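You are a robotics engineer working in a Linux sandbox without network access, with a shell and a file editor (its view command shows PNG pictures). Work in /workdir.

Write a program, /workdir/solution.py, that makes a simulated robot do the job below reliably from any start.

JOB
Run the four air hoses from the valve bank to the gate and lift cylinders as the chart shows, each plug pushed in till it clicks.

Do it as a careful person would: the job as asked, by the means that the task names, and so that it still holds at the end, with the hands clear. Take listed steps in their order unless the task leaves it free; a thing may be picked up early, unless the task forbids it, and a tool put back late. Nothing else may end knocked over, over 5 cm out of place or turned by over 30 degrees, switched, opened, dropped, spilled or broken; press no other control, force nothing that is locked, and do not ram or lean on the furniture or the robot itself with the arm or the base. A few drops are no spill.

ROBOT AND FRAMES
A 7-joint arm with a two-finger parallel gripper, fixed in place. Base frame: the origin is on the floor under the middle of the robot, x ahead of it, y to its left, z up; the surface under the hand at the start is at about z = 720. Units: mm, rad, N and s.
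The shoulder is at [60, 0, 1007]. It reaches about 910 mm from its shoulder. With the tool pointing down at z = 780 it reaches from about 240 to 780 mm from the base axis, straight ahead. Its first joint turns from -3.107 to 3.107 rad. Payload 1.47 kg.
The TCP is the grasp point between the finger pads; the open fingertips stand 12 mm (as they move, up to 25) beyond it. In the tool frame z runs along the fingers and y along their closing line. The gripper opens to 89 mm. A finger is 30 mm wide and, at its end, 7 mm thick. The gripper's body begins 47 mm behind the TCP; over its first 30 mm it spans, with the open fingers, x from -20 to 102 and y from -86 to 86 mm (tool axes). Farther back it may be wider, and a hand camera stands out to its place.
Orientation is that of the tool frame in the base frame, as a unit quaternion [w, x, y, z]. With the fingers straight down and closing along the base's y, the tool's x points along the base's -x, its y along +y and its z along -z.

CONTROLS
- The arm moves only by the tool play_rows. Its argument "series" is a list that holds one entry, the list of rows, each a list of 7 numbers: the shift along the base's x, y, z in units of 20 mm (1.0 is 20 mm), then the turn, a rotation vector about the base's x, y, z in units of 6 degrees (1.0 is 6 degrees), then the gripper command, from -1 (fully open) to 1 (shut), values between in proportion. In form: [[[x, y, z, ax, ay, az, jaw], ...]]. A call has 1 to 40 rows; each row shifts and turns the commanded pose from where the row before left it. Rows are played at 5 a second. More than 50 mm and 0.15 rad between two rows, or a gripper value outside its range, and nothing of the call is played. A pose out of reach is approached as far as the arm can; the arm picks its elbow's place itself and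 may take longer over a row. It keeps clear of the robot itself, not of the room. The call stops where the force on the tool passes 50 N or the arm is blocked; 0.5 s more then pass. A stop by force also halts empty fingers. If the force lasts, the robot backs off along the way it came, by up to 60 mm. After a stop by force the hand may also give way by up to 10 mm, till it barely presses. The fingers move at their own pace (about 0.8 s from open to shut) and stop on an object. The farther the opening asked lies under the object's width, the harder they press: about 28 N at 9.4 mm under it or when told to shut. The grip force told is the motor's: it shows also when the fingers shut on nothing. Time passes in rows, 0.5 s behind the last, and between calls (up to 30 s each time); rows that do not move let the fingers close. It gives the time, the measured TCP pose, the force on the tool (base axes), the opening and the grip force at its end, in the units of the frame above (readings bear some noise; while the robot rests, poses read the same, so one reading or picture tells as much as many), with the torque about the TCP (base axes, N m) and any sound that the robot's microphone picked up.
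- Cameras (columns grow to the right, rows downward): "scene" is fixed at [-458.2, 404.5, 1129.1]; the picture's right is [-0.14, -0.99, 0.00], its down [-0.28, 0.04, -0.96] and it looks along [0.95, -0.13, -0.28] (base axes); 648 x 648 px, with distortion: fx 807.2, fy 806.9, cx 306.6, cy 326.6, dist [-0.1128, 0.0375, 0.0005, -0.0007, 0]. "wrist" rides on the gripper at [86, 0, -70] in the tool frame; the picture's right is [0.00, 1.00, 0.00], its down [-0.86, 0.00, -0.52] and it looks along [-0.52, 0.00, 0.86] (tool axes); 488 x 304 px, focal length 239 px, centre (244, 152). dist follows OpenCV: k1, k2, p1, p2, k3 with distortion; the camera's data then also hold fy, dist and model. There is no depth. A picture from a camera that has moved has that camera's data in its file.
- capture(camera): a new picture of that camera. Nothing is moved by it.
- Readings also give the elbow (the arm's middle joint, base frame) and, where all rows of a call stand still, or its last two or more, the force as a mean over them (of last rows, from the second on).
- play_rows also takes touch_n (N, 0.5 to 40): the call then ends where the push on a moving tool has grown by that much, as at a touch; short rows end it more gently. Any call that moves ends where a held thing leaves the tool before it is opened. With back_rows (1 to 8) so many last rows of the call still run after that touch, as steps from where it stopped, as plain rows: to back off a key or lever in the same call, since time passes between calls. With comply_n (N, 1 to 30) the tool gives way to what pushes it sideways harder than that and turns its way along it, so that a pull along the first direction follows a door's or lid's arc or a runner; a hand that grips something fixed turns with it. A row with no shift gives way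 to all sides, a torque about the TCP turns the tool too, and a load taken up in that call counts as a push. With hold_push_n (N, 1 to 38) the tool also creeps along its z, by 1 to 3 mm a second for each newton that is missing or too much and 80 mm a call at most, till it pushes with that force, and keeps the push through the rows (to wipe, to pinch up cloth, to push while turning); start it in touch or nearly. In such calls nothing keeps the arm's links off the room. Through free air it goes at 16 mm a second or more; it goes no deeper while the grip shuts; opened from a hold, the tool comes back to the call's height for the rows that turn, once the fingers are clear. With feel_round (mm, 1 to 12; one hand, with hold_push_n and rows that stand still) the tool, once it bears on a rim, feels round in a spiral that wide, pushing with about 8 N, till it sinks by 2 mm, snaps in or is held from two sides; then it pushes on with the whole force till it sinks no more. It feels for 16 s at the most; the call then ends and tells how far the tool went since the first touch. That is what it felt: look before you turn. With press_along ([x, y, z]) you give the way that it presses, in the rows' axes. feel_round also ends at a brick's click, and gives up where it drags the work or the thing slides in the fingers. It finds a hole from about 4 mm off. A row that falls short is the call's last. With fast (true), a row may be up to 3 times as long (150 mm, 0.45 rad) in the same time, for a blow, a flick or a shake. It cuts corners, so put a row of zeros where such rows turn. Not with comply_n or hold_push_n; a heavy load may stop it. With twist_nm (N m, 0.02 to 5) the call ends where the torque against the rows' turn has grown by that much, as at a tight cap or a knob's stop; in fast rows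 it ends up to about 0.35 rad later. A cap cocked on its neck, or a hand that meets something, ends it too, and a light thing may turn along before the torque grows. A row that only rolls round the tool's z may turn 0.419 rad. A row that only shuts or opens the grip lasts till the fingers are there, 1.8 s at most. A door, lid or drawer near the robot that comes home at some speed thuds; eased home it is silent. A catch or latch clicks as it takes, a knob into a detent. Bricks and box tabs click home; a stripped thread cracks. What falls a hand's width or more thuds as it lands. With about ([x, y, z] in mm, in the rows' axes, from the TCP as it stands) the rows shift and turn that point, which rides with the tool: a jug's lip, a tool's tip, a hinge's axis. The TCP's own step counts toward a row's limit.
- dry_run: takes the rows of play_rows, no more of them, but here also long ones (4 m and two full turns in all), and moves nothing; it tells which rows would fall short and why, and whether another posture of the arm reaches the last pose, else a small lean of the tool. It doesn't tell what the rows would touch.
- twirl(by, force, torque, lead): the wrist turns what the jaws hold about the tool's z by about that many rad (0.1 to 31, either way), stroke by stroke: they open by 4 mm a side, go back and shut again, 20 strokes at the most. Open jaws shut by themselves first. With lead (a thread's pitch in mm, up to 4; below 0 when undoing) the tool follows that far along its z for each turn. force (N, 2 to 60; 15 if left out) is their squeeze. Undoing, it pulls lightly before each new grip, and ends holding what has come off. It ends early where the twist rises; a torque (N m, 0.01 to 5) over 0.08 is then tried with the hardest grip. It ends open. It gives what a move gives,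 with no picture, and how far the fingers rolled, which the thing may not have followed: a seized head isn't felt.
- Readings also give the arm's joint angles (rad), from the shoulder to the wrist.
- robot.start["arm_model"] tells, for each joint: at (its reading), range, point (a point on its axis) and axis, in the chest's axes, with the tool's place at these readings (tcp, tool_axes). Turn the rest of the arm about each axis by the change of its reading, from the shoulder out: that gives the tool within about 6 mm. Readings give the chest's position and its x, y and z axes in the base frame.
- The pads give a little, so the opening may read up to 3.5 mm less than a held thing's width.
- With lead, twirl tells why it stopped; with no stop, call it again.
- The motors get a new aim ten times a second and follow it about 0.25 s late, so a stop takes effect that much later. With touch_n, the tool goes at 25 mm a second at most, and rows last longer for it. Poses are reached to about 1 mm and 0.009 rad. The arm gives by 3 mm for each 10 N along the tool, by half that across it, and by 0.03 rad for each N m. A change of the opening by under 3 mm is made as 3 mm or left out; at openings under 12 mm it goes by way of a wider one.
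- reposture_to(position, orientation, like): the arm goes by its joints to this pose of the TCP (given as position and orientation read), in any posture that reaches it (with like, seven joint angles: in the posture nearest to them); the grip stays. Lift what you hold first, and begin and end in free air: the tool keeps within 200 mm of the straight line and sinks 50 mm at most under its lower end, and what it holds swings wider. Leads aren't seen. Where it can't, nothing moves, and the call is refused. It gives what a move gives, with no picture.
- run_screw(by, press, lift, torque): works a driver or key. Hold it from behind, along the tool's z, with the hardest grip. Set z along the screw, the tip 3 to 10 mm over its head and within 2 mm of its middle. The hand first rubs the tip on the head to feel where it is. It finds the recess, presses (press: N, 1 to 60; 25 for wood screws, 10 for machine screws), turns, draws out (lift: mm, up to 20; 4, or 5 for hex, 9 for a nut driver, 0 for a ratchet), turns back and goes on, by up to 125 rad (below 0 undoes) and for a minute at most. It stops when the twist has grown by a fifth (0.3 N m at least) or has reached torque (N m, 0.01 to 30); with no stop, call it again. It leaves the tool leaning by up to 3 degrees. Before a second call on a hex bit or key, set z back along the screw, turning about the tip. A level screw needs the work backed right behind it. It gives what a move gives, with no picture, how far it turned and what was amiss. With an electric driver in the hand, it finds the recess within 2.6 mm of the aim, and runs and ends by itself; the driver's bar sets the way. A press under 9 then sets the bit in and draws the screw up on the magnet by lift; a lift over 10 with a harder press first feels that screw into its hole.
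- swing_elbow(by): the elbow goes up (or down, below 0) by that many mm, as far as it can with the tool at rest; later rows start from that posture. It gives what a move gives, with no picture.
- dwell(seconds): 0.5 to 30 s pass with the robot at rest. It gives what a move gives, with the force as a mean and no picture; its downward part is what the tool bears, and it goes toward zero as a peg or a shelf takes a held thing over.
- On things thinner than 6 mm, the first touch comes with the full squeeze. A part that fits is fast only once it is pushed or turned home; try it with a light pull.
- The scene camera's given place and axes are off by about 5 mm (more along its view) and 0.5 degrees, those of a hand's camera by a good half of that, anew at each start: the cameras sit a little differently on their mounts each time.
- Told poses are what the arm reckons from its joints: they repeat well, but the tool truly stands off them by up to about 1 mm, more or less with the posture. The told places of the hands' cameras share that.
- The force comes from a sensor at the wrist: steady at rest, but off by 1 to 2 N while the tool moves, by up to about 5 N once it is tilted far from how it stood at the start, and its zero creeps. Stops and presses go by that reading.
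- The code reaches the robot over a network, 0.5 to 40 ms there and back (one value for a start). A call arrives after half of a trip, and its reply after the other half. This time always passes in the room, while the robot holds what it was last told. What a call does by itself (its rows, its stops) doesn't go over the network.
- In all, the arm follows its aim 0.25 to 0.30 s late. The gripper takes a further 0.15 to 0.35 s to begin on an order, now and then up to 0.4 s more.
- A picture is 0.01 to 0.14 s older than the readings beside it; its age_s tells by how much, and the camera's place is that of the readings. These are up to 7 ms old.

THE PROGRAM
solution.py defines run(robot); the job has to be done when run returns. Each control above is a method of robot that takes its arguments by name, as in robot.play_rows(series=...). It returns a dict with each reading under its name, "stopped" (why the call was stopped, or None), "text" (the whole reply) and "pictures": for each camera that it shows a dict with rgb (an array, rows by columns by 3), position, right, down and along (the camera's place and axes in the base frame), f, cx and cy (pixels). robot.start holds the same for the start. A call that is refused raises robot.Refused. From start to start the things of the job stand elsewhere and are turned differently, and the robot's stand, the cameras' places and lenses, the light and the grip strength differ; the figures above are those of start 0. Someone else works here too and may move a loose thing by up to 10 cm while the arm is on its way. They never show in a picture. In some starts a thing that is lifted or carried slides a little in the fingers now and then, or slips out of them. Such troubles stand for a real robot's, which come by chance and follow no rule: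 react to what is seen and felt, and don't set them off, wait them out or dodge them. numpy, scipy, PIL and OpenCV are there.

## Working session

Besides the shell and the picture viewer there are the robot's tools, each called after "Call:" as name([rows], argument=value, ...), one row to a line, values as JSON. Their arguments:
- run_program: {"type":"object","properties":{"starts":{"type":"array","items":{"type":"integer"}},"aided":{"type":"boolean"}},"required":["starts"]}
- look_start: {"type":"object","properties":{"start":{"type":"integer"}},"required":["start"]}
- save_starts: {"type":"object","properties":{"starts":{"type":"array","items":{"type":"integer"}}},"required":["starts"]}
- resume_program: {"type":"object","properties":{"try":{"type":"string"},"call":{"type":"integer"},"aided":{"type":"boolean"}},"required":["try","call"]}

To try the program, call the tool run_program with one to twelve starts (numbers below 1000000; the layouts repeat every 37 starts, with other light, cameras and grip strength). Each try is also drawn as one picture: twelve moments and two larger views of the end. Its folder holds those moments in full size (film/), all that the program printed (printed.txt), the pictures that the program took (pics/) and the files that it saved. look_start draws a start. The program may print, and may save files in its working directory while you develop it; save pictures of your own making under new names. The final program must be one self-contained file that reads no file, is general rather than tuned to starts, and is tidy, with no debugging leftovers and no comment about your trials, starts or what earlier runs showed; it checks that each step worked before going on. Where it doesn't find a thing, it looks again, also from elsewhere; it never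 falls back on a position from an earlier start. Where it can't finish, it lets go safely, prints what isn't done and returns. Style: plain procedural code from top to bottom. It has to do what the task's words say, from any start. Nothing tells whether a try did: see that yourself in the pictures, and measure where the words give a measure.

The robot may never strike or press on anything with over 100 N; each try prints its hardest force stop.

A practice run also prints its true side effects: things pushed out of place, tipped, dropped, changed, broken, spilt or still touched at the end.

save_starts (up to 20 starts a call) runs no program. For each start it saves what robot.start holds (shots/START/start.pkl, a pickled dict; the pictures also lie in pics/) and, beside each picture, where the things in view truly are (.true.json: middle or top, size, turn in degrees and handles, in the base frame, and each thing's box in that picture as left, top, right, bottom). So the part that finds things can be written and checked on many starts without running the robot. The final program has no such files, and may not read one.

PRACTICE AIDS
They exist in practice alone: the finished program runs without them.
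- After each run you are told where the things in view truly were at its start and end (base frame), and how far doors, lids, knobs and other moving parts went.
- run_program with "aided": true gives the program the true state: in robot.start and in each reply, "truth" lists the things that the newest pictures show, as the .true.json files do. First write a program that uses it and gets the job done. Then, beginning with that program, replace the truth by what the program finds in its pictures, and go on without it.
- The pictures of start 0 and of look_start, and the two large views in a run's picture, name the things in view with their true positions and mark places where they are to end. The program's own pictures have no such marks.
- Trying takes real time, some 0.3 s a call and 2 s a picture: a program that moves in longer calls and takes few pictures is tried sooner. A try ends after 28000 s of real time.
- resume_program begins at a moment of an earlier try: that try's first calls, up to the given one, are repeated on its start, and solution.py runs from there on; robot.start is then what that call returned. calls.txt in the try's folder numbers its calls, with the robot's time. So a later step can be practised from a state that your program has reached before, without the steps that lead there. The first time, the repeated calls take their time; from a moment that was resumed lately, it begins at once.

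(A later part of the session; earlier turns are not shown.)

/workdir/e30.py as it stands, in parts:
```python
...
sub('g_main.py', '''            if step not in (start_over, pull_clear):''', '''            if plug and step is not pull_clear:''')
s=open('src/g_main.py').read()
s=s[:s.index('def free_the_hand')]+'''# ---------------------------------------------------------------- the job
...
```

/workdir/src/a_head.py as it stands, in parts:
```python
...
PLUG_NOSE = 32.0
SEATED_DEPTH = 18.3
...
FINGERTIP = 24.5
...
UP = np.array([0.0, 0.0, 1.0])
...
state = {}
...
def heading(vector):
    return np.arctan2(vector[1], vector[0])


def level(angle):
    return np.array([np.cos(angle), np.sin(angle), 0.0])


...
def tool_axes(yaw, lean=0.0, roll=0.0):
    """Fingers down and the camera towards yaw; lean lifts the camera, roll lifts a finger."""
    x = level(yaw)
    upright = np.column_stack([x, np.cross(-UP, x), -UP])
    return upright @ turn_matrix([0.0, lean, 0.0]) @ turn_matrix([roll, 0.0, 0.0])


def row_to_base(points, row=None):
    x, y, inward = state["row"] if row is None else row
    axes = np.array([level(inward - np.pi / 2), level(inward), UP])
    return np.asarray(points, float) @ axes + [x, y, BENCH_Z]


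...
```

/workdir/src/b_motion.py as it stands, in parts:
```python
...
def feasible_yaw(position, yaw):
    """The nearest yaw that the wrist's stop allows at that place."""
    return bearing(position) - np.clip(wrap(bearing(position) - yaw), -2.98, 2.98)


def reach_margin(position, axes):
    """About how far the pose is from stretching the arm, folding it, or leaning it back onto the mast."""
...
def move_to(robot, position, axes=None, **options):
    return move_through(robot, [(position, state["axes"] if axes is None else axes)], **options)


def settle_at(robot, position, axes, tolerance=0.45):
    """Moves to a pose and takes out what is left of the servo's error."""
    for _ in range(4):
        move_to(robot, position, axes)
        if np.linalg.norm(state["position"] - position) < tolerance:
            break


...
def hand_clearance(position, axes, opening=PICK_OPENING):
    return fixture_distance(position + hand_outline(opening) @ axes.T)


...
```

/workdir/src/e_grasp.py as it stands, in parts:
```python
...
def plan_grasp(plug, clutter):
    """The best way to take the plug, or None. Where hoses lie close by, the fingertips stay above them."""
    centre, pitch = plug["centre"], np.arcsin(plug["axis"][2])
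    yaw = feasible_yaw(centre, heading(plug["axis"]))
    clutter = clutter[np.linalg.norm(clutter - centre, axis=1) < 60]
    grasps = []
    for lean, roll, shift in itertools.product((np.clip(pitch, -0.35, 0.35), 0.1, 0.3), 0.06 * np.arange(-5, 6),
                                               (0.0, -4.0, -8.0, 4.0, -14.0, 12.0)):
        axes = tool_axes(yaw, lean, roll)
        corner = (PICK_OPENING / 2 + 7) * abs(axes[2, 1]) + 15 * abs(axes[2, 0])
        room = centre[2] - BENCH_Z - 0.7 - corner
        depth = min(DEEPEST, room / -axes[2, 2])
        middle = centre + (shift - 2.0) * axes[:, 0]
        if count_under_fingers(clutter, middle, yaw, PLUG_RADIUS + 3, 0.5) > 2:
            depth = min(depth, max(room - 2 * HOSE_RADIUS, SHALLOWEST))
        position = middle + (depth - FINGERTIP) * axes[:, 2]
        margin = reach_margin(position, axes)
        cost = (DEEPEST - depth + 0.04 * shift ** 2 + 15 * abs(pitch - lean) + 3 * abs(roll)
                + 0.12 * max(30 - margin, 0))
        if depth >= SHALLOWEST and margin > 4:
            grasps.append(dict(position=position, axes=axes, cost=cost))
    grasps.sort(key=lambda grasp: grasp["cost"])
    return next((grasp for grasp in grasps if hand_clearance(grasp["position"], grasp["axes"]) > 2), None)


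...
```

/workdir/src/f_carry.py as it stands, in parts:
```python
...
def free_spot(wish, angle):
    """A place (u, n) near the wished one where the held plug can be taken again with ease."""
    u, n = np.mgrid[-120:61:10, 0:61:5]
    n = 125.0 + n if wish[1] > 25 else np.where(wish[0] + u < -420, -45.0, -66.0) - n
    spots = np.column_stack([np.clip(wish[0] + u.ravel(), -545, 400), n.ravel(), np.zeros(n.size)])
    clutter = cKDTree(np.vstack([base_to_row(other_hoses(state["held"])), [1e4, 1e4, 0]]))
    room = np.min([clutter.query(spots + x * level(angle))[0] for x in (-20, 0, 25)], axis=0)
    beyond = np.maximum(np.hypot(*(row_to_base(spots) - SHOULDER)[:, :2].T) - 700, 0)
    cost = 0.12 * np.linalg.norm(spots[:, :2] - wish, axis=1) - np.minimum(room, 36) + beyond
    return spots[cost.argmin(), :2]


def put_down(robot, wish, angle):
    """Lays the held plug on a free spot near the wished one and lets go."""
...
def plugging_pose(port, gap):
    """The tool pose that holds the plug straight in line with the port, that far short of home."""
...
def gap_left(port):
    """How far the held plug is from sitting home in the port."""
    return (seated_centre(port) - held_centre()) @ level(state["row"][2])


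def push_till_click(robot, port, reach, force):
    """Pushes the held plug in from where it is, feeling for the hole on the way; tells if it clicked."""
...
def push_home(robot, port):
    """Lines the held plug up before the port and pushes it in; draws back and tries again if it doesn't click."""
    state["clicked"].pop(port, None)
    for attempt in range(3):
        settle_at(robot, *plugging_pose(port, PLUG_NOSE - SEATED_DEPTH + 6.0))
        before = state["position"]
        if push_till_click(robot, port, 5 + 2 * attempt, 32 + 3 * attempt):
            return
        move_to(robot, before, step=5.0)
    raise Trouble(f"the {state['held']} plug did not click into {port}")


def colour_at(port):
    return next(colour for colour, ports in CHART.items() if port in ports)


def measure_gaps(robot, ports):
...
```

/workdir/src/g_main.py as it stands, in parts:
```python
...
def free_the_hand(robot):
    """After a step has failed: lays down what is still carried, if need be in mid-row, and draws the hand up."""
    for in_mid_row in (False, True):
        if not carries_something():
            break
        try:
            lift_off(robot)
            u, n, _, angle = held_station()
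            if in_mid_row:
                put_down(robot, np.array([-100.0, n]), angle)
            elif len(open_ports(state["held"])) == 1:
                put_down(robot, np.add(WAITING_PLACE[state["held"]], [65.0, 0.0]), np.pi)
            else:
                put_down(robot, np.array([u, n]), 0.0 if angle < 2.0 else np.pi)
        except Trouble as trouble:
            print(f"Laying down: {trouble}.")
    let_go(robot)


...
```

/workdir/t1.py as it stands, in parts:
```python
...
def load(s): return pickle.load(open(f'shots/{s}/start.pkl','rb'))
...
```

```bash
cd /workdir && cat src/b_motion.py src/z_debug.py; cat t25.py; cat dev.py; cat sumr.sh
```

```text
# ---------------------------------------------------------------- moving the arm

def note_reading(reply):
    w, x, y, z = reply["orientation"]
    state["position"] = np.array(reply["position"], float)
    state["axes"] = Rotation.from_quat([x, y, z, w]).as_matrix()
    state["reading"] = reply
    return reply


def jaw_command(opening):
    return float(np.clip(1 - 2 * opening / FULL_OPENING, -1, 1))


def make_row(shift=(0, 0, 0), turn=(0, 0, 0)):
    return [*(float(v) / 20 for v in shift), *(float(np.degrees(v)) / 6 for v in turn), state["jaw"]]


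def play(robot, rows, **options):
    """Plays any number of rows, up to the first call that is stopped."""
    for first in range(0, len(rows), 40):
        reply = note_reading(robot.play_rows(series=[rows[first:first + 40]], **options))
        if reply["stopped"]:
            break
    return reply


def set_opening(robot, opening):
    state["jaw"] = jaw_command(opening)
    return play(robot, [make_row()] * 3)


def bearing(position):
    return heading(position - SHOULDER)


def feasible_yaw(position, yaw):
    """The nearest yaw that the wrist's stop allows at that place."""
    return bearing(position) - np.clip(wrap(bearing(position) - yaw), -2.98, 2.98)


def reach_margin(position, axes):
    """About how far the pose is from stretching the arm, folding it, or leaning it back onto the mast."""
    flange = position - 247.0 * axes[:, 2] - SHOULDER
    wrist = flange - 76.0 * unit(flange - (flange @ axes[:, 2]) * axes[:, 2])
    distance = np.linalg.norm(wrist)
    fold = np.arccos(np.clip((UPPER_ARM ** 2 + distance ** 2 - FOREARM ** 2) / (2 * UPPER_ARM * distance), -1, 1))
    lean = np.arctan2(wrist @ level(bearing(position)), wrist[2]) - fold
    return min(638.0 - distance, distance - 135.0, 200.0 * (lean + 0.35))


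def within_reach(pivot, position, axes, margin=15.0):
    """The pose, tilted about the pivot towards or away from the shoulder no more than the reach asks."""
    hinge = np.cross(level(bearing(pivot)), UP)
    best = None
    for tilt in sorted(np.arange(-45, 73) * 0.02, key=abs):
        turn = turn_matrix(hinge * tilt)
        pose = pivot + turn @ (position - pivot), turn @ axes
        if best is None or reach_margin(*pose) > reach_margin(*best):
            best = pose
        if reach_margin(*best) > margin:
            break
    return best


def yaw_and_tilt(axes):
    """Splits the tool's axes into a yaw with the fingers down and a tilt about a level axis."""
    hinge = np.cross(-UP, axes[:, 2])
    angle = np.arctan2(np.linalg.norm(hinge), -axes[2, 2])
    tilt = hinge / max(np.linalg.norm(hinge), 1e-9) * angle
    return heading((turn_matrix(-tilt) @ axes)[:, 0]), tilt


def rows_through(poses, step):
    """Rows from the present pose through the given ones; the wrist never turns across its stop."""
    position, axes = state["position"], state["axes"]
    yaw, tilt = yaw_and_tilt(axes)
    wrist = state["reading"]["joint angles"][6]
    yaw = bearing(position) - wrist - wrap(bearing(position) - yaw - wrist)
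    rows = []
    for goal, goal_axes in poses:
        goal_yaw, goal_tilt = yaw_and_tilt(goal_axes)
        goal_yaw = bearing(goal) - wrap(bearing(goal) - goal_yaw)
        if abs(wrap(goal_yaw - yaw)) < 0.2:
            goal_yaw = yaw + wrap(goal_yaw - yaw)
        turning = np.hypot(goal_yaw - yaw, 1.2 * np.linalg.norm(goal_tilt - tilt))
        start = position
        radii = np.hypot(*(np.linspace(start, goal, 21) - SHOULDER)[:, :2].T)
        berth = min(radii[0], radii[-1], 380.0)
        detour = max(1.0, berth / max(radii.min(), 50.0))
        count = int(max(1, np.ceil(detour * np.linalg.norm(goal - start) / step), np.ceil(turning / 0.13)))
        for share in np.arange(1, count + 1) / count:
            point = start + share * (goal - start)
            point = point + level(bearing(point)) * max(0.0, berth - np.hypot(*(point - SHOULDER)[:2]))
            now = turn_matrix(tilt + share * (goal_tilt - tilt)) @ tool_axes(yaw + share * (goal_yaw - yaw))
            rows.append(make_row(point - position, turn_vector(now @ axes.T)))
            position, axes = point, now
        yaw, tilt = goal_yaw, goal_tilt
    return rows


def move_through(robot, poses, step=36.0, **options):
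    """Moves through the poses; raises Trouble if the tool does not get to the last."""
    goal, goal_axes = poses[-1]
    reply = play(robot, rows_through(poses, step), **options)
    missing = np.linalg.norm(state["position"] - goal)
    askew = np.linalg.norm(turn_vector(state["axes"] @ goal_axes.T))
    if missing > 6 or askew > 0.06:
        raise Trouble(f"the hand fell {missing:.0f} mm short ({reply['stopped'] or 'out of reach'})")
    return reply


def move_to(robot, position, axes=None, **options):
    return move_through(robot, [(position, state["axes"] if axes is None else axes)], **options)


def settle_at(robot, position, axes, tolerance=0.45):
    """Moves to a pose and takes out what is left of the servo's error."""
    for _ in range(4):
        move_to(robot, position, axes)
        if np.linalg.norm(state["position"] - position) < tolerance:
            break


def rise_to(robot, height):
    if state["position"][2] < BENCH_Z + height - 2:
        play(robot, rows_through([(np.array([*state["position"][:2], BENCH_Z + height]), state["axes"])], 30.0))


def posture_suits(position):
    """Whether the elbow is up, or, for a place near the robot's mast, swung away from the mast."""
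    joints = state["reading"]["joint angles"]
    low, high = (0.25, 1.6) if bearing(position) > MAST_BEARING - 0.35 else (-0.8, 0.9)
    return low < joints[2] < high and joints[1] > -0.9


def reset_posture(robot, position, axes):
    """Goes to a free place above the bench and takes a posture there that suits the given pose."""
    angle = min(bearing(position), MAST_BEARING - 0.2)
    way = SHOULDER * [1, 1, 0] + 520.0 * level(angle) + (BENCH_Z + 250.0) * UP
    yaw = feasible_yaw(way, yaw_and_tilt(axes)[0])
    play(robot, rows_through([(way, tool_axes(yaw))], 36.0))
    rise_to(robot, 200.0)
    swivel = 0.7 if bearing(position) > MAST_BEARING - 0.35 else 0.0
    like = [angle - 0.75 * swivel, 0.3, swivel, 1.6, -0.2 * swivel, 1.3, wrap(angle - yaw)]
    x, y, z, w = Rotation.from_matrix(tool_axes(yaw)).as_quat()
    try:
        note_reading(robot.reposture_to(position=[float(v) for v in way], orientation=[float(v) for v in (w, x, y, z)],
                                        like=[float(v) for v in like]))
    except robot.Refused as refusal:
        print(f"The posture stays as it is: {refusal}")
    log("   reset", np.round(like, 1), np.round(state["reading"]["joint angles"], 1))  # DEBUG


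def travel_to(robot, position, axes):
    """Takes the empty hand to a pose above the fixtures, or as near to it as it gets."""
    rise_to(robot, 130.0)
    for attempt in range(2):
        if attempt or not posture_suits(position):
            reset_posture(robot, position, axes)
        poses = [(position, axes)]
        if position[2] < BENCH_Z + 125.0:
            poses.insert(0, (np.array([*position[:2], BENCH_Z + 140.0]), axes))
        play(robot, rows_through(poses, 36.0))
        if np.linalg.norm(state["position"] - position) < 25:
            break
        log("   short", base_to_row(position) if "row" in state else position, np.linalg.norm(state["position"] - position).round(), np.round(state["reading"]["joint angles"], 1), state["reading"]["stopped"])  # DEBUG


def hand_outline(opening):
    """Points on the outside of the fingers, the gripper and its camera, in the tool frame."""
    points = [(x, y, -56.0) for x in range(35, 110, 10) for y in (-18, 0, 18)]
    for z in np.arange(FINGERTIP, -80, -3.75):
        wide = opening / 2 + np.interp(-z, [-18, -17, 12, 22, 32, 42], [7, 13.5, 13.5, 23, 35, 51])
        deep = np.interp(-z, [40, 47, 55], [15, 22, 32])
        points += [(x * deep, y * wide, z) for x in (-1, 0, 1) for y in (-1, -0.5, 0, 0.5, 1)]
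    return np.array(points)


def fixture_distance(points):
    """How near the nearest of the points comes to a fixture."""
    u, n, z = base_to_row(points).T[..., None]
    left, right, front, back, top = BODIES.T
    gaps = np.maximum([np.maximum(left - u, u - right), np.maximum(front - n, n - back), z - top], 0)
    return np.linalg.norm(gaps, axis=0).min()


def hand_clearance(position, axes, opening=PICK_OPENING):
    return fixture_distance(position + hand_outline(opening) @ axes.T)


def take_picture(robot):
    raw = robot.capture(camera="wrist")["pictures"]["wrist"]
    return remounted(raw, state["mount"])


def look_at(robot, target, distance, axes, slant):
    """A picture with the target at that distance from the camera, slant off the fingers' direction."""
    sight = np.array([-np.sin(slant), 0.0, np.cos(slant)])
    position, axes = within_reach(target, target - axes @ (CAMERA_IN_TOOL + distance * sight), axes)
    while "row" in state and hand_clearance(position, axes, FULL_OPENING) < 12:
        position = position + 5 * UP
    travel_to(robot, position, axes)
    return take_picture(robot)


def look_down_on(robot, target, height, yaw, lean=0.25):
    return look_at(robot, target, height, tool_axes(yaw, lean), lean)




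# DEBUG-BEGIN
import pickle
np.set_printoptions(precision=1, suppress=True, linewidth=250)
def log(*a): print(*a, file=open('log.txt', 'a'))
_last = {}
STRESS = False
def truth_in_hand():
    out = []
    for t in _last.get('truth') or []:
        if t['name'] == state['held'] + ' hose plug':
            p = (np.array(t['centre']) - state['position']) @ state['axes']
            if np.linalg.norm(p) < 60: out.append(((p - [7, 0, 0]).round(1).tolist(), t.get('tilt')))
    return out
_run = run
def run(robot):
    _rng = np.random.default_rng(int(sum(p['rgb'].sum() for p in robot.start['pictures'].values())))
    class Spy:
        Refused = robot.Refused
        start = robot.start
        def __getattr__(self, name):
            def call(**k):
                if STRESS and name == 'play_rows' and state.get('held') and len(k) == 1 and len(k['series'][0]) >= 10 and state['jaw'] == 1:
                    if _rng.random() < 0.16 and _last.get('drops', 0) < 3:
                        _last['drops'] = _last.get('drops', 0) + 1
                        i = _rng.integers(0, len(k['series'][0]) - 6)
                        k['series'] = [[[*row[:6], jaw_command(26) if i <= j < i + 3 else row[6]] for j, row in enumerate(k['series'][0])]]
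                        log('   heard DROP', i, len(k['series'][0]), state['calls'])
                    elif _rng.random() < 0.2:
                        e = _rng.uniform(-1, 1, 3) * [6, 0, 3]; state['grip'] = state['grip'] + e
                        log('   heard SLIDE', e, state['calls'])
                r = getattr(robot, name)(**k)
                if r.get('stopped') and 'as much as was asked' not in r['stopped'] and 'feel_round' not in k: log('   stop', r['stopped'][:90], state.get('calls', 0) + 1)
                state['calls'] = state.get('calls', 0) + 1
                if 'truth' in r: _last['truth'] = r['truth']
                if r.get('heard'): log('   heard', r['heard'], state['calls'])
                if name == 'capture':
                    pickle.dump({k: v for k, v in state.items() if k not in ('reading', 'hoses')}, open(f"state{state['calls']:03d}.pkl", 'wb'))
                return r
            return call
    _run(Spy())
# DEBUG-END
exec(open('dev.py').read())
import pickle
st=pickle.load(open('runs/046_start244/state324.pkl','rb'));state.update(st)
for (u,n,z,a,p) in [(-57.7,147.6,11.2,31.5,-15.6),(-63.9,158.3,11.1,39,-19.6),(-78.2,166,11,41.8,-18.1),(-95,165,11,46,-21)]:
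    pl=dict(centre=row_to_base([u,n,z]),axis=np.cos(np.radians(p))*level(state['row'][2]-np.pi/2+np.radians(a))+np.sin(np.radians(p))*UP)
    g=plan_grasp(pl,np.zeros((0,3)));A=g['axes']
    print(np.hypot(*(pl['centre']-SHOULDER)[:2]).round(),'lean',np.arcsin(A[2,0]).round(2),'roll',np.arcsin(A[2,1]).round(2),'cost',round(g['cost'],1),'gp',np.arcsin(-pl['axis']@A[:,2]).round(2),reach_margin(g['position'],A).round())
for r in pickle.load(open('rows.pkl','rb')).values() if isinstance(pickle.load(open('rows.pkl','rb')),dict) else pickle.load(open('rows.pkl','rb')):
    state['row']=np.array(r);state['ports']=dict(zip(PORT_U,landmarks(state['row'],np.zeros(4))));state['grip']=np.array([2,0,18.])
    o=[]
    for gp in(-.3,-.45):
        state['grip pitch']=gp;o.append(min(reach_margin(*plugging_pose(p,g)) for p in PORT_U for g in(0,20)))
    print(np.round(o),end=' ')
import pickle,glob,json,sys,os
def log(*a): pass
for f in sorted(glob.glob('src/[a-y]_*.py')): exec(compile(open(f).read(),f,'exec'))
np.set_printoptions(precision=2,suppress=True,linewidth=200)
def truth(s):
    T={}
    for c in('scene','wrist'):
        for t in json.load(open(f'shots/{s%37}/pics/000_{c}.true.json'))['things']: T[(t['name'],tuple(t['centre']))]=t
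    out=[]
    for (n,c),t in T.items():
        if n.endswith('plug'):
            h=[v for k,v in T.items() if k[0]==n.split()[0]+' air hose']
            c=np.array(c);cs=np.array(h[0]['corners']);e=cs[np.linalg.norm(cs-c,axis=1).argmin()]
            d=unit(c-e);out.append((n.split()[0],c-7*d,d))
    return out
#!/bin/bash
# summary of a run's logs
for d in runs/$1_*; do echo "## ${d#*start}: $(tail -1 $d/printed.txt | cut -c1-150) resets $(grep -c reset $d/log.txt)"; grep -h "===\|TROUBLE\|short\|heard [^s]\|   stop" $d/log.txt | python3 -c "
import sys,re
o=[]
for l in sys.stdin:
    w=l.split()
    if w[0]=='===': o.append({'connect':'c','draw':'d','draw_further':'df'}.get(w[1],w[1])+w[2][0].upper()+w[4])
    elif w[0]=='TROUBLE': o.append('!'+re.sub(r'\bthe ','',' '.join(l.split('[')[0].split()[1:]))[:90]+'!')
    else: o.append('<'+' '.join(w)[:70]+'>')
print(' '.join(o))"; done
```

```bash
cd /workdir && cat src/c_fixtures.py src/d_plugs.py
```

```text
# ---------------------------------------------------------------- finding the fixtures

def orange_spots(rgb):
    """Pixel places of small orange spots on a dark ground: the buttons of the valves."""
    image = cv2.GaussianBlur(rgb.astype(np.float32), (0, 0), 0.7)
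    red, green, blue = cv2.split(image)
    glow = red - blue
    peaks = (glow == ndimage.maximum_filter(glow, 7)) & (glow > 14) & (red > 1.12 * green) & (green > blue)
    ground = np.percentile(red, 70)
    circle = np.column_stack([np.cos(np.arange(12) * np.pi / 6), np.sin(np.arange(12) * np.pi / 6)])
    spots = []
    for row, column in np.argwhere(peaks):
        for radius in (3.5, 5.5, 8.0):
            ring = np.array([column, row]) + radius * circle
            if sample(glow, ring).max() < 0.55 * glow[row, column] and np.median(sample(red, ring)) < 0.5 * ground:
                spots.append((column, row))
                break
    return np.array(spots, float).reshape(-1, 2)


def row_from_buttons(camera):
    """The row's place (x, y, inward heading) from four buttons in line, or None."""
    spots = orange_spots(camera["rgb"])
    if len(spots) < 4:
        return None
    points = pixels_at_height(camera, spots, BENCH_Z + BUTTONS[0, 2])
    tree = cKDTree(points)
    span = BUTTONS[-1, 0] - BUTTONS[0, 0]
    best, found = 9.0, None
    for first, last in itertools.combinations(points, 2):
        stretch = abs(np.linalg.norm(last - first) - span)
        gaps, _ = tree.query([first + (last - first) / 3, last - (last - first) / 3])
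        error = gaps.max() + 0.3 * stretch
        middle = (first + last) / 2
        if error < best and np.hypot(*middle[:2]) < 1000:
            inward = unit(np.cross(UP, last - first))
            inward *= np.sign(inward @ middle)
            origin = middle - inward * BUTTONS[0, 1]
            best, found = error, np.array([origin[0], origin[1], heading(inward)])
    return found


def find_row(robot):
    """Finds the valve bank roughly: in the first pictures, else by looking round."""
    found = [row_from_buttons(camera) for camera in robot.start["pictures"].values()]
    found = [row for row in found if row is not None]
    first = bearing(state["position"])
    guesses = [row_to_base(BUTTONS.mean(0), row) for row in found]
    for radius in (480.0, 600.0):
        for swing in (0.0, -0.6, 0.6, -1.2, 1.2):
            angle = np.clip(first + swing, -1.1, 1.6)
            guesses.append(SHOULDER + radius * level(angle) + UP * (BENCH_Z + BUTTONS[0, 2] - SHOULDER[2]))
    for guess in guesses:
        camera = look_at(robot, guess, 300.0, tool_axes(bearing(guess), 0.3), 0.35)
        row = row_from_buttons(camera)
        if row is not None:
            state["row"] = row
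            return camera
    raise Trouble("the valve bank was not found")


def find_disc(camera, centre, normal, kind, search):
    """Pixel place of a port (dark) or button (orange) near where it is expected, or None."""
    sight = camera["position"] - centre
    if unit(sight) @ normal < 0.33 or np.linalg.norm(sight) > 380 or not in_clear_view(project(camera, centre), 10):
        return None
    first = level(state["row"][2] - np.pi / 2)
    second = np.cross(normal, first)
    b, a = np.mgrid[-16:16.1:0.25, -16:16.1:0.25]
    pixels = project(camera, centre + a[..., None] * first + b[..., None] * second)
    rgb = camera["rgb"].astype(float)
    if kind == "button":
        patch = sample(rgb[..., 0] - rgb[..., 2], pixels)
    else:
        patch = -60 * np.log(sample(rgb[..., 1] + rgb[..., 2], pixels) + 30)
    blob = ndimage.gaussian_filter(patch, 7) - ndimage.gaussian_filter(patch, 14)
    peak = np.unravel_index(np.where(np.hypot(a, b) < search, blob, -np.inf).argmax(), blob.shape)
    spot = np.array([a[peak], b[peak]])
    for _ in range(3):
        radius = np.hypot(a - spot[0], b - spot[1])
        ground, core = np.median(patch[(radius > 5.5) & (radius < 7)]), np.median(patch[radius < 1.5])
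        if core - ground < 8:
            return None
        weight = np.clip(2 * (patch - ground) / (core - ground) - 0.5, 0, 1) * (radius < 5.5)
        spot = np.array([np.average(a, weights=weight), np.average(b, weights=weight)])
    if not 4.5 < np.sqrt(weight.sum() / np.pi) / 2 < 9.5:
        return None
    return project(camera, centre + spot[0] * first + spot[1] * second)


def landmarks(row, shifts):
    """Ports, then buttons, in the base frame; shifts moves each cylinder along u and n."""
    ports = np.array([[u, 0.0, PORT_Z] for u in PORT_U.values()])
    ports[:2, :2] += shifts[:2]
    ports[-2:, :2] += shifts[2:]
    return row_to_base(np.vstack([ports, BUTTONS]), row)


def fit_fixtures(cameras):
    """Fits the row's place and the camera's mount to the ports and buttons in the pictures."""
    values = np.concatenate([state["row"], np.zeros(10)])
    spread = np.array([3.0] * 4 + [2.5] * 3 + [0.006] * 3)
    for search, trusted in ((9.0, "button"), (7.0, "both"), (4.0, "both")):
        points = landmarks(values[:3], values[3:7])
        seen = []
        for index, camera in enumerate(cameras):
            for k, point in enumerate(points):
                kind, normal = ("port", -level(values[2])) if k < len(PORT_U) else ("button", UP)
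                if trusted in (kind, "both"):
                    pixel = find_disc(remounted(camera, values[7:]), point, normal, kind, search)
                    if pixel is not None:
                        seen.append((index, k, pixel))
        if len(seen) < 4:
            return False

        def misfit(trial):
            places = landmarks(trial[:3], trial[3:7])
            fixed = [remounted(camera, trial[7:]) for camera in cameras]
            errors = [project(fixed[index], places[k]) - pixel for index, k, pixel in seen]
            return np.concatenate([np.ravel(errors) / 0.6, trial[3:] / spread])

        fit = least_squares(misfit, values, loss="soft_l1", x_scale=np.concatenate([[2, 2, 0.01], spread]))
        values = fit.x
        state["row"] = values[:3]
    good = np.hypot(*fit.fun[:2 * len(seen)].reshape(-1, 2).T) < 2.5
    confirmed = {k for (_, k, _), ok in zip(seen, good) if ok}
    log("fit", len(seen), good.sum(), sorted(confirmed), np.round(values[:10], 1), np.degrees(values[10:]).round(2), np.sqrt(np.mean(fit.fun[:2 * len(seen)] ** 2)) * .6)  # DEBUG
    state["mount"] = values[7:]
    state["ports"] = dict(zip(PORT_U, landmarks(values[:3], values[3:7])))
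    return all(confirmed & group for group in ({0, 1}, {2, 3, 4, 5}, {6, 7}))


def look_at_ports(robot, u, aside=0.0):
    """A picture of the front face at u, from the robot's side."""
    target = row_to_base([u, 0.0, PORT_Z])
    facing = state["row"][2] + np.pi + aside
    wrist = np.clip(wrap(bearing(target) - facing), -2.55, 2.55)
    return look_at(robot, target, 205.0, tool_axes(bearing(target) - wrist, -0.25), 0.47)


def survey_fixtures(robot):
    """Finds the ports to about a millimetre, and how the hand camera sits on its mount."""
    cameras = [find_row(robot)]
    buttons = row_to_base(BUTTONS.mean(0))
    for wrist in (-1.3, 0.6):
        cameras.append(look_at(robot, buttons, 185.0, tool_axes(bearing(buttons) - wrist), 0.5))
        closer = row_from_buttons(cameras[-1])
        state["row"] = state["row"] if closer is None else closer
    for aside in (0.0, 0.45, -0.45):
        cameras += [look_at_ports(robot, u, aside) for u in (245.0, 0.0, -245.0)]
        if fit_fixtures(cameras):
            return
        state["mount"] = np.zeros(6)
    raise Trouble("the ports were not found")


# ---------------------------------------------------------------- finding plugs and hoses

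def tints(rgb):
    logs = np.log(cv2.GaussianBlur(rgb.astype(np.float32), (0, 0), 0.5) + 10)
    return np.stack([logs[..., 0] - logs[..., 1], logs[..., 2] - logs[..., 1]], -1)


def learn_bench_tint(cameras):
    """The bench's colour in this light; the hoses' colours are taken relative to it."""
    u, n = np.mgrid[-450:451:10, -170:171:10]
    points = row_to_base(np.stack([u, n, 0 * u], -1)[np.abs(n - 25) > 75])
    values = []
    for camera in cameras:
        pixels = project(camera, points)
        column, row = pixels[in_clear_view(pixels)].round().astype(int).T
        values.append(tints(camera["rgb"])[row, column])
    state["bench tint"] = np.median(np.vstack(values), axis=0)


def colour_share(camera, colour):
    """For each pixel, from 0 to 1, how much of it has that hose's colour."""
    if colour not in camera:
        tint = tints(camera["rgb"]) - state["bench tint"]
        hue = np.array(HUES[colour])
        along = tint @ hue / (hue @ hue)
        across = np.abs(tint @ [hue[1], -hue[0]]) / (hue @ hue)
        lit = np.clip((camera["rgb"].max(-1) - 18.0) / 14, 0, 1)
        strength = along - np.maximum(2 * across - 0.45, 0)
        fullest = np.clip(ndimage.maximum_filter(ndimage.gaussian_filter(strength * lit, 1.5), 21), 0.55, 1)
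        camera[colour] = np.clip(2 * strength / fullest - 0.5, 0, 1) * lit
    return camera[colour]


def bench_grid(middle, half, step):
    x, y = np.mgrid[-half:half + step:step, -half:half + step:step]
    return np.stack([middle[0] + x, middle[1] + y, np.full(x.shape, middle[2])], -1)


def open_view(camera):
    """The pixels that show neither the fingers nor the fixtures."""
    if "open view" not in camera:
        row, column = np.indices(camera["rgb"].shape[:2])
        view = in_clear_view(np.stack([column, row], -1), 0).astype(np.uint8)
        for left, right, front, back, top in BODIES[BODIES[:, 4] > 10]:
            corners = row_to_base(list(itertools.product((left, right), (front, back), (0, top))))
            if ((corners - camera["position"]) @ camera["along"]).min() > 5:
                cv2.fillConvexPoly(view, cv2.convexHull(project(camera, corners).round().astype(np.int32)), 0)
        camera["open view"] = view
    return camera["open view"]


def seen_on(camera, points, colour):
    """The colour's share at points in the room; zero where the hand camera doesn't see them."""
    pixels = project(camera, points)
    return sample(colour_share(camera, colour), pixels) * sample(open_view(camera), pixels)


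def hose_points(cameras, middle, half, step):
    """For each colour, the places on the bench that its hose covers, each in the steepest view."""
    grid = bench_grid([*middle[:2], BENCH_Z + HOSE_RADIUS + 1], half, step).reshape(-1, 3)
    u, n, _ = base_to_row(grid).T
    grid = grid[(n > -260) & (n < 250) & (np.abs(u) < 650)]
    slants = [np.hypot(*(grid - camera["position"])[:, :2].T) / (camera["position"][2] - BENCH_Z)
              + 10 * (sample(open_view(camera), project(camera, grid)) < 0.99) for camera in cameras]
    best = np.argmin(slants, axis=0), np.arange(len(grid))
    return {colour: grid[np.array([seen_on(camera, grid, colour) for camera in cameras])[best] > 0.5]
            for colour in CHART}


def pieces_near(colour, other, plugs):
    """In how many pieces a hose is seen where it comes near another."""
    points = state["hoses"][colour]
    points = points[cKDTree(state["hoses"][other]).query(points)[0] < 18]
    for plug in plugs:
        points = points[np.linalg.norm(points - plug["centre"], axis=1) > 17]
    if len(points) == 0:
        return 0
    tree = cKDTree(points)
    _, labels = connected_components(tree.sparse_distance_matrix(tree, 3.0))
    return int(np.sum(np.bincount(labels) > 8))


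def lies_under_another(colour, plugs):
    """Whether another loose hose crosses over this one, and so cuts it in two in the pictures."""
    return any(pieces_near(colour, other, plugs) > max(1, pieces_near(other, colour, plugs))
               for other in CHART if other != colour and open_ports(other))


def runs_through_chart(colour, ends):
    """Whether the hose goes out of sight between its two plugs, far behind the row where the chart stands."""
    left, right = sorted(base_to_row(ends), key=lambda end: end[0])
    points = base_to_row(state["hoses"][colour])
    points = np.vstack([left, right, points[(points[:, 0] > left[0]) & (points[:, 0] < right[0])]])
    u, n, _ = points[np.argsort(points[:, 0])].T
    return bool(np.any((np.diff(u) > 70) & (np.minimum(n[:-1], n[1:]) > REAR_LANE + 30)))


def plugs_in_picture(camera, colour):
    """Plugs of that colour that lie on the bench: a coloured sleeve with the hose on one side."""
    grid = bench_grid([*camera["position"][:2], BENCH_Z + PLUG_RADIUS], 1.3 * (camera["position"][2] - BENCH_Z), 2.0)
    disc = np.hypot(*np.mgrid[-3:4, -3:4]) < 3.3
    core = ndimage.gaussian_filter(cv2.filter2D(seen_on(camera, grid, colour), -1, disc / disc.sum()), 1.0)
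    angles = np.arange(0, 2 * np.pi, np.pi / 36)
    forward = np.array([level(angle) for angle in angles])[:, None]
    sideways = np.cross(UP, forward)
    plugs = []
    for peak in np.argwhere((core == ndimage.maximum_filter(core, 9)) & (core > 0.62)):
        window = tuple(slice(max(index - 5, 0), index + 6) for index in peak)
        centre = grid[window][core[window] > 0.9 * core[tuple(peak)]].mean(0)

        def cover(xs, ys):
            x, y = (values.reshape(-1, 1) for values in np.meshgrid(xs, ys))
            return seen_on(camera, centre + x * forward + y * sideways, colour).mean(1)

        surround = cover([-6, 0, 6], [-16, 16]) + cover([18, 24], [-4, 0, 4])
        across = np.arange(-12, 13, 3)
        narrows = cover([-14, -18, -22, -26], across) < 0.6 * cover([-4, 0, 4], across)
        stub = cover([-23, -26, -29], [-1, 1])
        score = cover([-8, -4, 0, 4, 8], [-5, 0, 5]) + stub - surround
        best = score.argmax()
        u, n, _ = base_to_row(centre)
        if score[best] > 0.85 and surround[best] < 0.4 and narrows[best] and -280 < n < 285 and abs(u) < 650:
            sight = centre - camera["position"]
            plugs.append(dict(colour=colour, centre=centre, axis=forward[best, 0],
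                              quality=score[best] - np.hypot(*sight[:2]) / -sight[2]))
    return plugs


def seated_centre(port):
    return state["ports"][port] - SEATED_DEPTH * level(state["row"][2])


def loose_plugs(cameras):
    """The plugs in the pictures, each once, without those that sit in their ports."""
    found = []
    for camera, colour in itertools.product(cameras, CHART):
        seated = [pixels_at_height(camera, project(camera, seated_centre(port)), BENCH_Z + PLUG_RADIUS)[0]
                  for port in CHART[colour] if port in state["done"]]
        found += [plug for plug in plugs_in_picture(camera, colour)
                  if all(np.linalg.norm(plug["centre"] - place) > 16 for place in seated)]
    plugs = []
    for plug in sorted(found, key=lambda plug: -plug["quality"]):
        same = [other for other in plugs if other["colour"] == plug["colour"]]
        if len(same) < len(open_ports(plug["colour"])) and plug["quality"] > 0.6:
            if all(np.linalg.norm(other["centre"] - plug["centre"]) > 30 for other in same):
                plugs.append(plug)
    return plugs


def open_ports(colour):
    """The ports that this hose has still to go into, from left to right."""
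    return sorted(set(CHART[colour]) - state["done"], key=PORT_U.get)


def cylinder_cover(camera, pixels, centre, axis, span, radii):
    """How much of each pixel a piece of the plug covers."""
    side = unit(np.cross(axis, camera["position"] - centre))
    angles = np.arange(16)[:, None] * np.pi / 8
    rim = np.cos(angles) * side + np.sin(angles) * np.cross(axis, side)
    points = project(camera, np.vstack([centre + x * axis + radius * rim for x, radius in zip(span, radii)]))
    hull = points[cv2.convexHull(points.astype(np.float32), returnPoints=False)[:, 0]]
    edges = np.roll(hull, -1, 0) - hull
    normals = unit(np.column_stack([edges[:, 1], -edges[:, 0]]))
    outside = (pixels @ normals.T - (hull * normals).sum(1)).max(1)
    return 0.5 - 0.5 * np.tanh(outside / 0.9)


def drawn_plug(camera, pixels, centre, axis):
    """The share of the hose's colour that a plug in that pose gives the pixels."""
    sleeve = cylinder_cover(camera, pixels, centre, axis, (-10, 10), (PLUG_RADIUS, PLUG_RADIUS))
    stub = cylinder_cover(camera, pixels, centre, axis, (-24, -18), (HOSE_RADIUS, HOSE_RADIUS))
    tail = cylinder_cover(camera, pixels, centre, axis, (-18, -10), (3.5, 5.0))
    ahead = (camera["position"] - centre) @ axis
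    if ahead < -10:
        return np.maximum(sleeve * (1 - tail), stub)
    collar = cylinder_cover(camera, pixels, centre, axis, (10, 18), (PLUG_RADIUS, PLUG_RADIUS))
    return np.maximum(sleeve * (1 - collar * (ahead > 10)), stub * (1 - tail))


def plug_view(camera, plug):
    """The pixels round a plug, their share of its colour, and weights that leave out the glare along its sleeve."""
    share = colour_share(camera, plug["colour"])
    scale = camera["f"] / ((plug["centre"] - camera["position"]) @ camera["along"])
    middle = project(camera, plug["centre"] - 4 * plug["axis"])
    offsets = np.stack(np.mgrid[-60:61, -60:61], -1).reshape(-1, 2)
    pixels = middle.round() + offsets[np.hypot(*offsets.T) < 27 * scale]
    pixels = pixels[in_clear_view(pixels, 1)]
    seen = sample(share, pixels)
    x, y = unit(project(camera, plug["centre"]) - middle)
    across = scale * np.arange(1, 7)[:, None] * [-y, x]
    between = np.minimum(*(sample(share, pixels[:, None] + side * across).max(1) for side in (-1, 1)))
    return pixels, seen, 1 - np.clip(2 * (between - seen), 0, 1)


def fit_plug(cameras, plug, freedom):
    """Fits a plug's pose to pictures. freedom: how far it may well be off in x, y, z, yaw and pitch."""
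    views = [(camera, *plug_view(camera, plug)) for camera in cameras]

    def pose(values):
        pitch = np.arcsin(plug["axis"][2]) + values[4]
        axis = np.cos(pitch) * level(heading(plug["axis"]) + values[3]) + np.sin(pitch) * UP
        return plug["centre"] + values[:3], axis

    def misfit(values):
        errors = [weight * (drawn_plug(camera, pixels, *pose(values)) - seen) for camera, pixels, seen, weight in views]
        return np.concatenate(errors + [0.7 * values / freedom])

    values = least_squares(misfit, np.zeros(5), x_scale=[1, 1, 1, 0.05, 0.05], max_nfev=40).x
    centre, axis = pose(values)
    drawn = [(weight * drawn_plug(camera, pixels, centre, axis), seen) for camera, pixels, seen, weight in views]
    match = min((shape @ seen) / max(shape @ shape, 1.0) for shape, seen in drawn)
    return dict(plug, centre=centre, axis=axis, match=match)
```

```bash
cd /workdir && cp -r src old/src_before_047 && python3 - <<'EOF'
import re
p='src/f_carry.py';s=open(p).read()
old='''    """Lines the held plug up before the port and pushes it in; draws back and tries again if it doesn't click."""
    state["clicked"].pop(port, None)
    for attempt in range(3):
        settle_at(robot, *plugging_pose(port, PLUG_NOSE - SEATED_DEPTH + 6.0))
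        before = state["position"]
        if push_till_click(robot, port, 5 + 2 * attempt, 32 + 3 * attempt):
            return
        move_to(robot, before, step=5.0)
'''
new='''    """Lines the held plug up before the port and pushes it in; draws back and tries again if it doesn't click.

    A plug that goes in twice without a click is left in the port, to be gripped anew there.
    """
    state["clicked"].pop(port, None)
    for attempt in range(3):
        settle_at(robot, *plugging_pose(port, PLUG_NOSE - SEATED_DEPTH + 6.0))
        before = state["position"]
        if push_till_click(robot, port, 5 + 2 * attempt, 32 + 3 * attempt):
            return
        if attempt and gap_left(port) < 6:
            move_to(robot, state["position"] - 3.0 * level(state["row"][2]))
            break
        move_to(robot, before, step=5.0)
'''
assert old in s; s=s.replace(old,new)
old='''    u, n = np.mgrid[-120:61:10, 0:61:5]
    n = 125.0 + n if wish[1] > 25 else np.where(wish[0] + u < -420, -45.0, -66.0) - n
'''
new='''    ahead, n = np.mgrid[-60:121:10, 0:61:5]
    u = ahead if np.cos(angle) > 0 else -ahead
    n = 125.0 + n if wish[1] > 25 else np.where(wish[0] + u < -420, -45.0, -66.0) - n
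'''
assert old in s; s=s.replace(old,new)
open(p,'w').write(s)
p='src/g_main.py';s=open(p).read()
old='''                put_down(robot, np.array([u, n]), 0.0 if angle < 2.0 else np.pi)
'''
new='''                angle = 0.0 if angle < 2.0 else np.pi
                put_down(robot, np.array([u + 60.0 * np.cos(angle), n]), angle)
'''
assert old in s; s=s.replace(old,new)
open(p,'w').write(s)
p='src/e_grasp.py';s=open(p).read()
old='''    for lean, roll, shift in itertools.product((np.clip(pitch, -0.35, 0.35), 0.1, 0.3), 0.06 * np.arange(-5, 6),
                                               (0.0, -4.0, -8.0, 4.0, -14.0, 12.0)):
'''
new='''    leans = {np.clip(pitch, -0.35, 0.35), np.clip(pitch / 2, -0.35, 0.35), 0.1, 0.3}
    for lean, roll, shift in itertools.product(leans, 0.06 * np.arange(-5, 6), (0.0, -4.0, -8.0, 4.0, -14.0, 12.0)):
'''
assert old in s; s=s.replace(old,new)
open(p,'w').write(s)
EOF
python3 t25.py; grep -h "push\|TROUBLE\|grip\|put down" runs/046_start238/log.txt | head -60
```

```text
682.0 lean -0.14 roll -0.12 cost 3.3 gp -0.14 27.0
690.0 lean 0.1 roll 0.0 cost 6.6 gp -0.44 46.0
694.0 lean 0.1 roll 0.0 cost 6.2 gp -0.42 43.0
689.0 lean 0.1 roll 0.0 cost 7.0 gp -0.47 48.0
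[129. 106.] [62. 80.] [114. 101.] [69. 87.] [113. 135.] [129. 105.] [18.  1.] [111. 101.] [110. 101.] [129. 106.] [86. 99.] [64. 35.] [129. 106.] [ 93. 114.] [59. 77.] [76. 97.] [110. 132.] [64. 35.] [22.  1.] [126.  98.] [66. 84.] [148. 152.] [39. 59.] [78. 97.] [75. 96.] [20.  1.] [70. 89.] [108. 101.] [126.  99.] [ 98. 120.] [129. 105.] [129. 106.] [22.  1.] [108. 101.] [25. 31.] [128. 104.] [63. 35.] grip [ 9.9  0.2 17.9] 16.1 [0.0, 0.2, 0.2]
   put down -335.0 -66.0
grip [ 1.9 -0.7 17.5] 16.1 [0.0, -0.1, 0.0]
   push lift B 13.1 [ 7.4 -0.2 -0.5] [0.1 0.2 0.3] None 16.1
   push lift B 1.1 [20.1  0.8 -2.5] [-0.9  0.1  0.7] snap 16.1
grip [ 2.5 -0.2 17.7] 15.6 [0.1, -0.4, 0.2]
   push valve 2 11.5 [7.8 1.1 0.5] [-2.4  0.7 -3.2] None 15.6
   push valve 2 -1.0 [21.2  1.6 -1.5] [-0.6  0.7  0. ] snap 15.6
grip [ 1.6 -0.9 17.3] 16.1 [0.3, -0.3, 0.2]
   push lift A -4.2 [24.6 -0.1 -0.2] [-0.6  0.1  0.2] None 0.0
TROUBLE the green plug slipped out at lift A 206.2 130 stopped in row 26: the force on the tool changed by as much as was asked; the commanded pose now lies on the row's line, as far along as the tool got [200.4 -15.5  59.3] [-0.2  0.7  0.5  1.6 -0.4  0.9 -0.4]
grip [ 1.   0.6 17.9] 16.1 [0.1, -0.1, 0.1]
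   put down -345.0 -86.0
grip [ 2.6  0.6 17.9] 16.1 [0.1, -0.1, 0.1]
   push lift A 12.8 [ 6.9 -0.4 -0.1] [-0.2  0.2  0.3] None 16.1
   push lift A 0.9 [20.   0.2 -3.1] [-1.1  0.1  0.3] snap 16.1
grip [ 2.  -0.4 17.6] 15.6 [0.2, 0.0, 0.0]
   push valve 4 11.0 [ 9.6  1.6 -0.9] [-0.4  0.4  0. ] None 15.6
   push valve 4 -0.6 [22.1  2.  -3.3] [0.3 0.9 1.4] snap 15.6
grip [ 1.7 -0.2 22.6] 15.6 [0.0, 0.1, 0.1]
   put down -474.0 -60.0
TROUBLE something is in the way of the yellow plug 424.4 279 stopped in row 9: the force on the tool changed by as much as was asked; the commanded pose now lies on the row's line, as far along as the tool got [-44.7 158.8  37.3] [0.5 1.  0.1 1.1 0.3 1.1 0.6]
grip [ 2.5 -0.4 17.3] 15.6 [0.4, 0.0, 0.1]
   put down -474.0 -60.0
grip [ 1.7 -0.4 23.3] 16.1 [0.2, -0.2, 0.3]
   push valve 3 13.5 [ 5.6 -0.5 -0.1] [0.1 0.2 0.2] None 16.1
   push valve 3 7.1 [15.6 -0.2 -4.7] [-0.9  0.8  0.9] None 16.1
   push valve 3 1.5 [22.  -0.3 -3. ] [-1.4  0.4  0.5] None 16.1
   push valve 3 12.4 [7.  0.2 0.9] [-0.4 -0.1  0.2] None 16.1
   push valve 3 4.9 [17.3  0.7  2.1] [-0.5  0.8 -0.3] None 16.1
   push valve 3 3.4 [20.   0.9  2.7] [-0.8  0.3 -0.5] None 16.1
   push valve 3 10.3 [ 9.1  0.4 -0.4] [-1.1  0.2 -0.1] None 16.1
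   push valve 3 1.8 [22.1  0.2  0. ] [-1.   0.6  0.7] None 16.1
   push valve 3 1.8 [22.1  0.3 -0.1] [-4.6 -0.6 -1.1] None 16.1
TROUBLE the yellow plug did not click into valve 3 603.2 365 None [ 23.8 -38.5  64.8] [ 0.8  0.5 -0.3  1.9  0.1  0.9 -0.4]
   put down -86.52865977421799 -66.0
TROUBLE the hose lies clear nowhere 647.6 399 None [-429.5 -123.9  178.6] [ 0.3  0.1  1.1  2.2 -0.2  0.8  0.8]
TROUBLE the hose lies clear nowhere 679.0 426 None [ 280.3 -124.2  177.7] [ 0.3  0.4 -0.4  1.8  0.3  0.9 -1.1]
grip [ 2.6 -0.1 20.2] 15.6 [0.4, 0.0, -0.1]
   put down -490.0 -80.0
grip [ 1.7 -0.4 18.1] 16.1 [-0.2, 0.1, 0.0]
   push valve 1 12.8 [ 7.2  0.2 -0.1] [-4.3  4.4 -2.8] None 16.1
   push valve 1 4.8 [15.7  0.6 -3.2] [-1.8  0.6  1. ] None 15.6
   push valve 1 0.7 [19.9  0.8 -3.6] [-4.6  0.9 -0.1] snap 15.6
grip [ 2.5  0.7 17.6] 16.1 [-0.3, -0.3, -0.3]
   push gate B -5.4 [25.7 -0.2 -0.1] [-0.3  0.3  0.4] None 0.0
TROUBLE the red plug slipped out at gate B 843.8 531 None [-199.5  -15.2   59.4] [ 0.6  0.4  0.3  2.1 -0.2  0.6  0.2]
grip [ 2.3 -0.9 17.3] 16.1 [-0.1, -0.6, -0.2]
   push gate B 10.7 [9.3 0.2 0.2] [-2.   0.3 -0.2] None 15.6
   push gate B -0.9 [21.9  0.3 -2.4] [-0.4  0.6  1.7] snap 15.6
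TROUBLE the hose lies clear nowhere 919.4 590 None [ 279.4 -124.3  177.8] [ 0.3  0.4 -0.4  1.8  0.3  0.9 -1.1]
TROUBLE the hose lies clear nowhere 946.2 613 None [-430.4 -124.5  178.1] [ 0.6  0.   0.9  2.3 -0.2  0.7  0.8]
TROUBLE the hose lies clear nowhere 975.0 638 None [ 279.8 -124.8  177.6] [ 0.3  0.4 -0.4  1.8  0.3  0.9 -1.1]
TROUBLE the hose lies clear nowhere 1000.3 661 None [-429.7 -124.9  177.7] [ 0.6  0.   0.9  2.3 -0.2  0.7  0.8]
TROUBLE the hose lies clear nowhere 1028.9 686 None [ 279.1 -124.2  177.4] [ 0.3  0.4 -0.4  1.8  0.3  0.9 -1.1]
TROUBLE the hose lies clear nowhere 1052.7 709 None [-430.  -125.   177.8] [ 0.6  0.   0.9  2.3 -0.2  0.8  0.8]
TROUBLE the hose lies clear nowhere 1082.4 734 None [ 279.6 -124.2  177.4] [ 0.3  0.4 -0.4  1.8  0.3  0.9 -1.1]
TROUBLE the hose lies clear nowhere 1108.1 757 None [-429.7 -123.4  178.3] [ 0.6  0.1  0.9  2.2 -0.2  0.8  0.8]
TROUBLE the hose lies clear nowhere 1136.6 782 None [ 279.5 -123.8  176.9] [ 0.3  0.4 -0.4  1.8  0.3  0.9 -1.1]
TROUBLE the hose lies clear nowhere 1161.8 805 None [-429.4 -123.9  177.9] [ 0.6  0.   0.9  2.2 -0.2  0.8  0.8]
```

```bash
cd /workdir && cat > t26.py <<'EOF'
exec(open('dev.py').read())
import pickle
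st=pickle.load(open('runs/046_start244/state324.pkl','rb'));state.update(st)
for (u,n,z,a,p) in [(-57.7,147.6,11.2,31.5,-15.6),(-63.9,158.3,11.1,39,-19.6),(-78.2,166,11,41.8,-18.1),(-95,165,11,46,-21)]:
    pl=dict(centre=row_to_base([u,n,z]),axis=np.cos(np.radians(p))*level(state['row'][2]-np.pi/2+np.radians(a))+np.sin(np.radians(p))*UP)
    yaw=feasible_yaw(pl['centre'],heading(pl['axis']))
    o=[]
    for lean in np.arange(-.35,.16,.05):
        A=tool_axes(yaw,lean,0);pos=pl['centre']-2*A[:,0]+(7-FINGERTIP)*A[:,2]
        o.append((round(lean,2),round(reach_margin(pos,A)),round(hand_clearance(pos,A))))
    print(round(np.radians(p),2),o)
EOF
python3 t26.py; grep -h "===\|TROUBLE\|grip\|close\|put down" runs/046_start244/log.txt | sed -n 20,80p
```

```text
-0.27 [(np.float64(-0.35), -39, 45), (np.float64(-0.3), -28, 43), (np.float64(-0.25), -17, 41), (np.float64(-0.2), -7, 39), (np.float64(-0.15), 4, 37), (np.float64(-0.1), 14, 35), (np.float64(-0.05), 24, 33), (np.float64(-0.0), 34, 30), (np.float64(0.05), 43, 28), (np.float64(0.1), 53, 26), (np.float64(0.15), 61, 23)]
-0.34 [(np.float64(-0.35), -54, 59), (np.float64(-0.3), -42, 57), (np.float64(-0.25), -31, 54), (np.float64(-0.2), -19, 52), (np.float64(-0.15), -8, 49), (np.float64(-0.1), 3, 47), (np.float64(-0.05), 14, 44), (np.float64(-0.0), 25, 41), (np.float64(0.05), 36, 39), (np.float64(0.1), 46, 36), (np.float64(0.15), 56, 34)]
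-0.32 [(np.float64(-0.35), -59, 68), (np.float64(-0.3), -47, 66), (np.float64(-0.25), -35, 63), (np.float64(-0.2), -24, 60), (np.float64(-0.15), -12, 58), (np.float64(-0.1), -1, 55), (np.float64(-0.05), 10, 52), (np.float64(-0.0), 21, 49), (np.float64(0.05), 32, 47), (np.float64(0.1), 43, 44), (np.float64(0.15), 53, 41)]
-0.37 [(np.float64(-0.35), -56, 70), (np.float64(-0.3), -44, 67), (np.float64(-0.25), -32, 64), (np.float64(-0.2), -20, 62), (np.float64(-0.15), -8, 59), (np.float64(-0.1), 3, 56), (np.float64(-0.05), 15, 53), (np.float64(-0.0), 26, 50), (np.float64(0.05), 37, 47), (np.float64(0.1), 48, 44), (np.float64(0.15), 59, 41)]
close green [ 155.6 -105.9    6.4] [-2.  -4.9] 0.96
grip [ 1.  -0.  17.6] 16.0 [0.0, 0.4, 0.5]
=== connect green 303.7 194
close green [-215.1  -85.5    7.8] [163.3  -5. ] 0.92
grip [ 1.7  0.3 17.3] 15.6 [-0.3, 0.4, 0.3]
=== draw yellow 358.2 232
close yellow [-156.9  164.3    7.3] [174.2  -4.7] 0.94
grip [ 1.   0.5 17.6] 15.6 [0.0, 0.0, 0.3]
   put down -474.0 -60.0
=== connect yellow 410.6 265
close yellow [-26.4  93.1   8.5] [  7.3 -11.8] 0.96
TROUBLE something is in the way of the yellow plug 427.8 276 stopped in row 9: the force on the tool changed by as much as was asked; the commanded pose now lies on the row's line, as far along as the tool got [-36.1  99.8  34.5] [ 0.5  1.2 -0.1  0.8 -0.1  1.4  1.2]
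=== lay_out yellow 447.3 291
close yellow [-477.5  -59.8   13.9] [203.  -24.5] 0.93
grip [ 1.9 -0.2 17.8] 15.6 [-0.4, 0.2, -0.2]
   put down -474.0 -60.0
=== connect yellow 511.8 324
close yellow [-57.7 147.6  11.2] [ 31.5 -15.6] 0.93
grip [ 1.6  0.8 17.5] 16.0 [-0.2, 0.1, 0.3]
   put down -63.90105137230384 160.0
=== connect yellow 560.7 357
close yellow [-59.9 153.7  11.6] [ 35.3 -20.3] 0.94
grip [ 2.  -0.1 18.5] 15.6 [-0.3, 0.3, 0.2]
   put down -66.10399152900193 160.0
=== connect yellow 603.3 387
close yellow [-63.9 158.3  11.1] [ 39.  -19.6] 0.94
grip [ 2.1  0.2 16.8] 15.6 [-0.5, 0.4, -0.2]
   put down -69.79316574486585 165.0
=== connect yellow 647.0 417
close yellow [-68.9 166.   12.8] [ 40.5 -18.8] 0.93
grip [ 2.3  0.6 18. ] 15.6 [-0.2, 0.3, 0.3]
   put down -73.88068587454443 165.0
=== connect yellow 696.9 449
close yellow [-73.3 166.   12.2] [ 42.5 -21.6] 0.92
grip [ 2.3 -0.3 18.3] 16.0 [-0.2, 0.1, 0.2]
   put down -77.56949702438317 165.0
=== connect yellow 738.3 479
close yellow [-78.2 166.   11. ] [ 41.8 -18.1] 0.96
grip [ 2.9 -0.5 17. ] 16.0 [-0.5, 0.2, 0.1]
   put down -82.48906781909331 165.0
=== connect yellow 783.0 512
close yellow [-81.6 166.1  11.9] [ 43.5 -19.8] 0.94
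grip [ 2.8  0.1 16.8] 16.0 [-0.2, 0.6, 0.1]
   put down -86.05450989807238 165.0
=== connect yellow 825.1 545
close yellow [-87.3 165.6   9.4] [ 43.6 -19.9] 0.96
grip [ 2.  -0.5 15.7] 15.6 [-0.2, 0.5, -0.3]
   put down -91.51546092172677 165.0
=== connect yellow 872.4 579
close yellow [-89.7 166.8  14.1] [ 44.3 -19.3] 0.93
grip [ 2.  -0.1 18.9] 16.0 [-0.4, 0.5, -0.3]
   put down -94.800712388931 165.0
=== connect yellow 915.3 609
close yellow [-95.2 165.3  11. ] [ 46.1 -21. ] 0.94
grip [ 2.1  0.4 18.1] 16.0 [-0.2, 0.9, 1.6]
   put down -99.86184230739045 165.0
=== lay_out yellow 961.6 641
close yellow [-475.5 -124.7    6.4] [200.6  -5.6] 0.83
grip [ 2.4 -0.1 17.6] 15.6 [-0.5, 0.7, 0.2]
   put down -474.0 -60.0
=== connect yellow 1025.2 674
```

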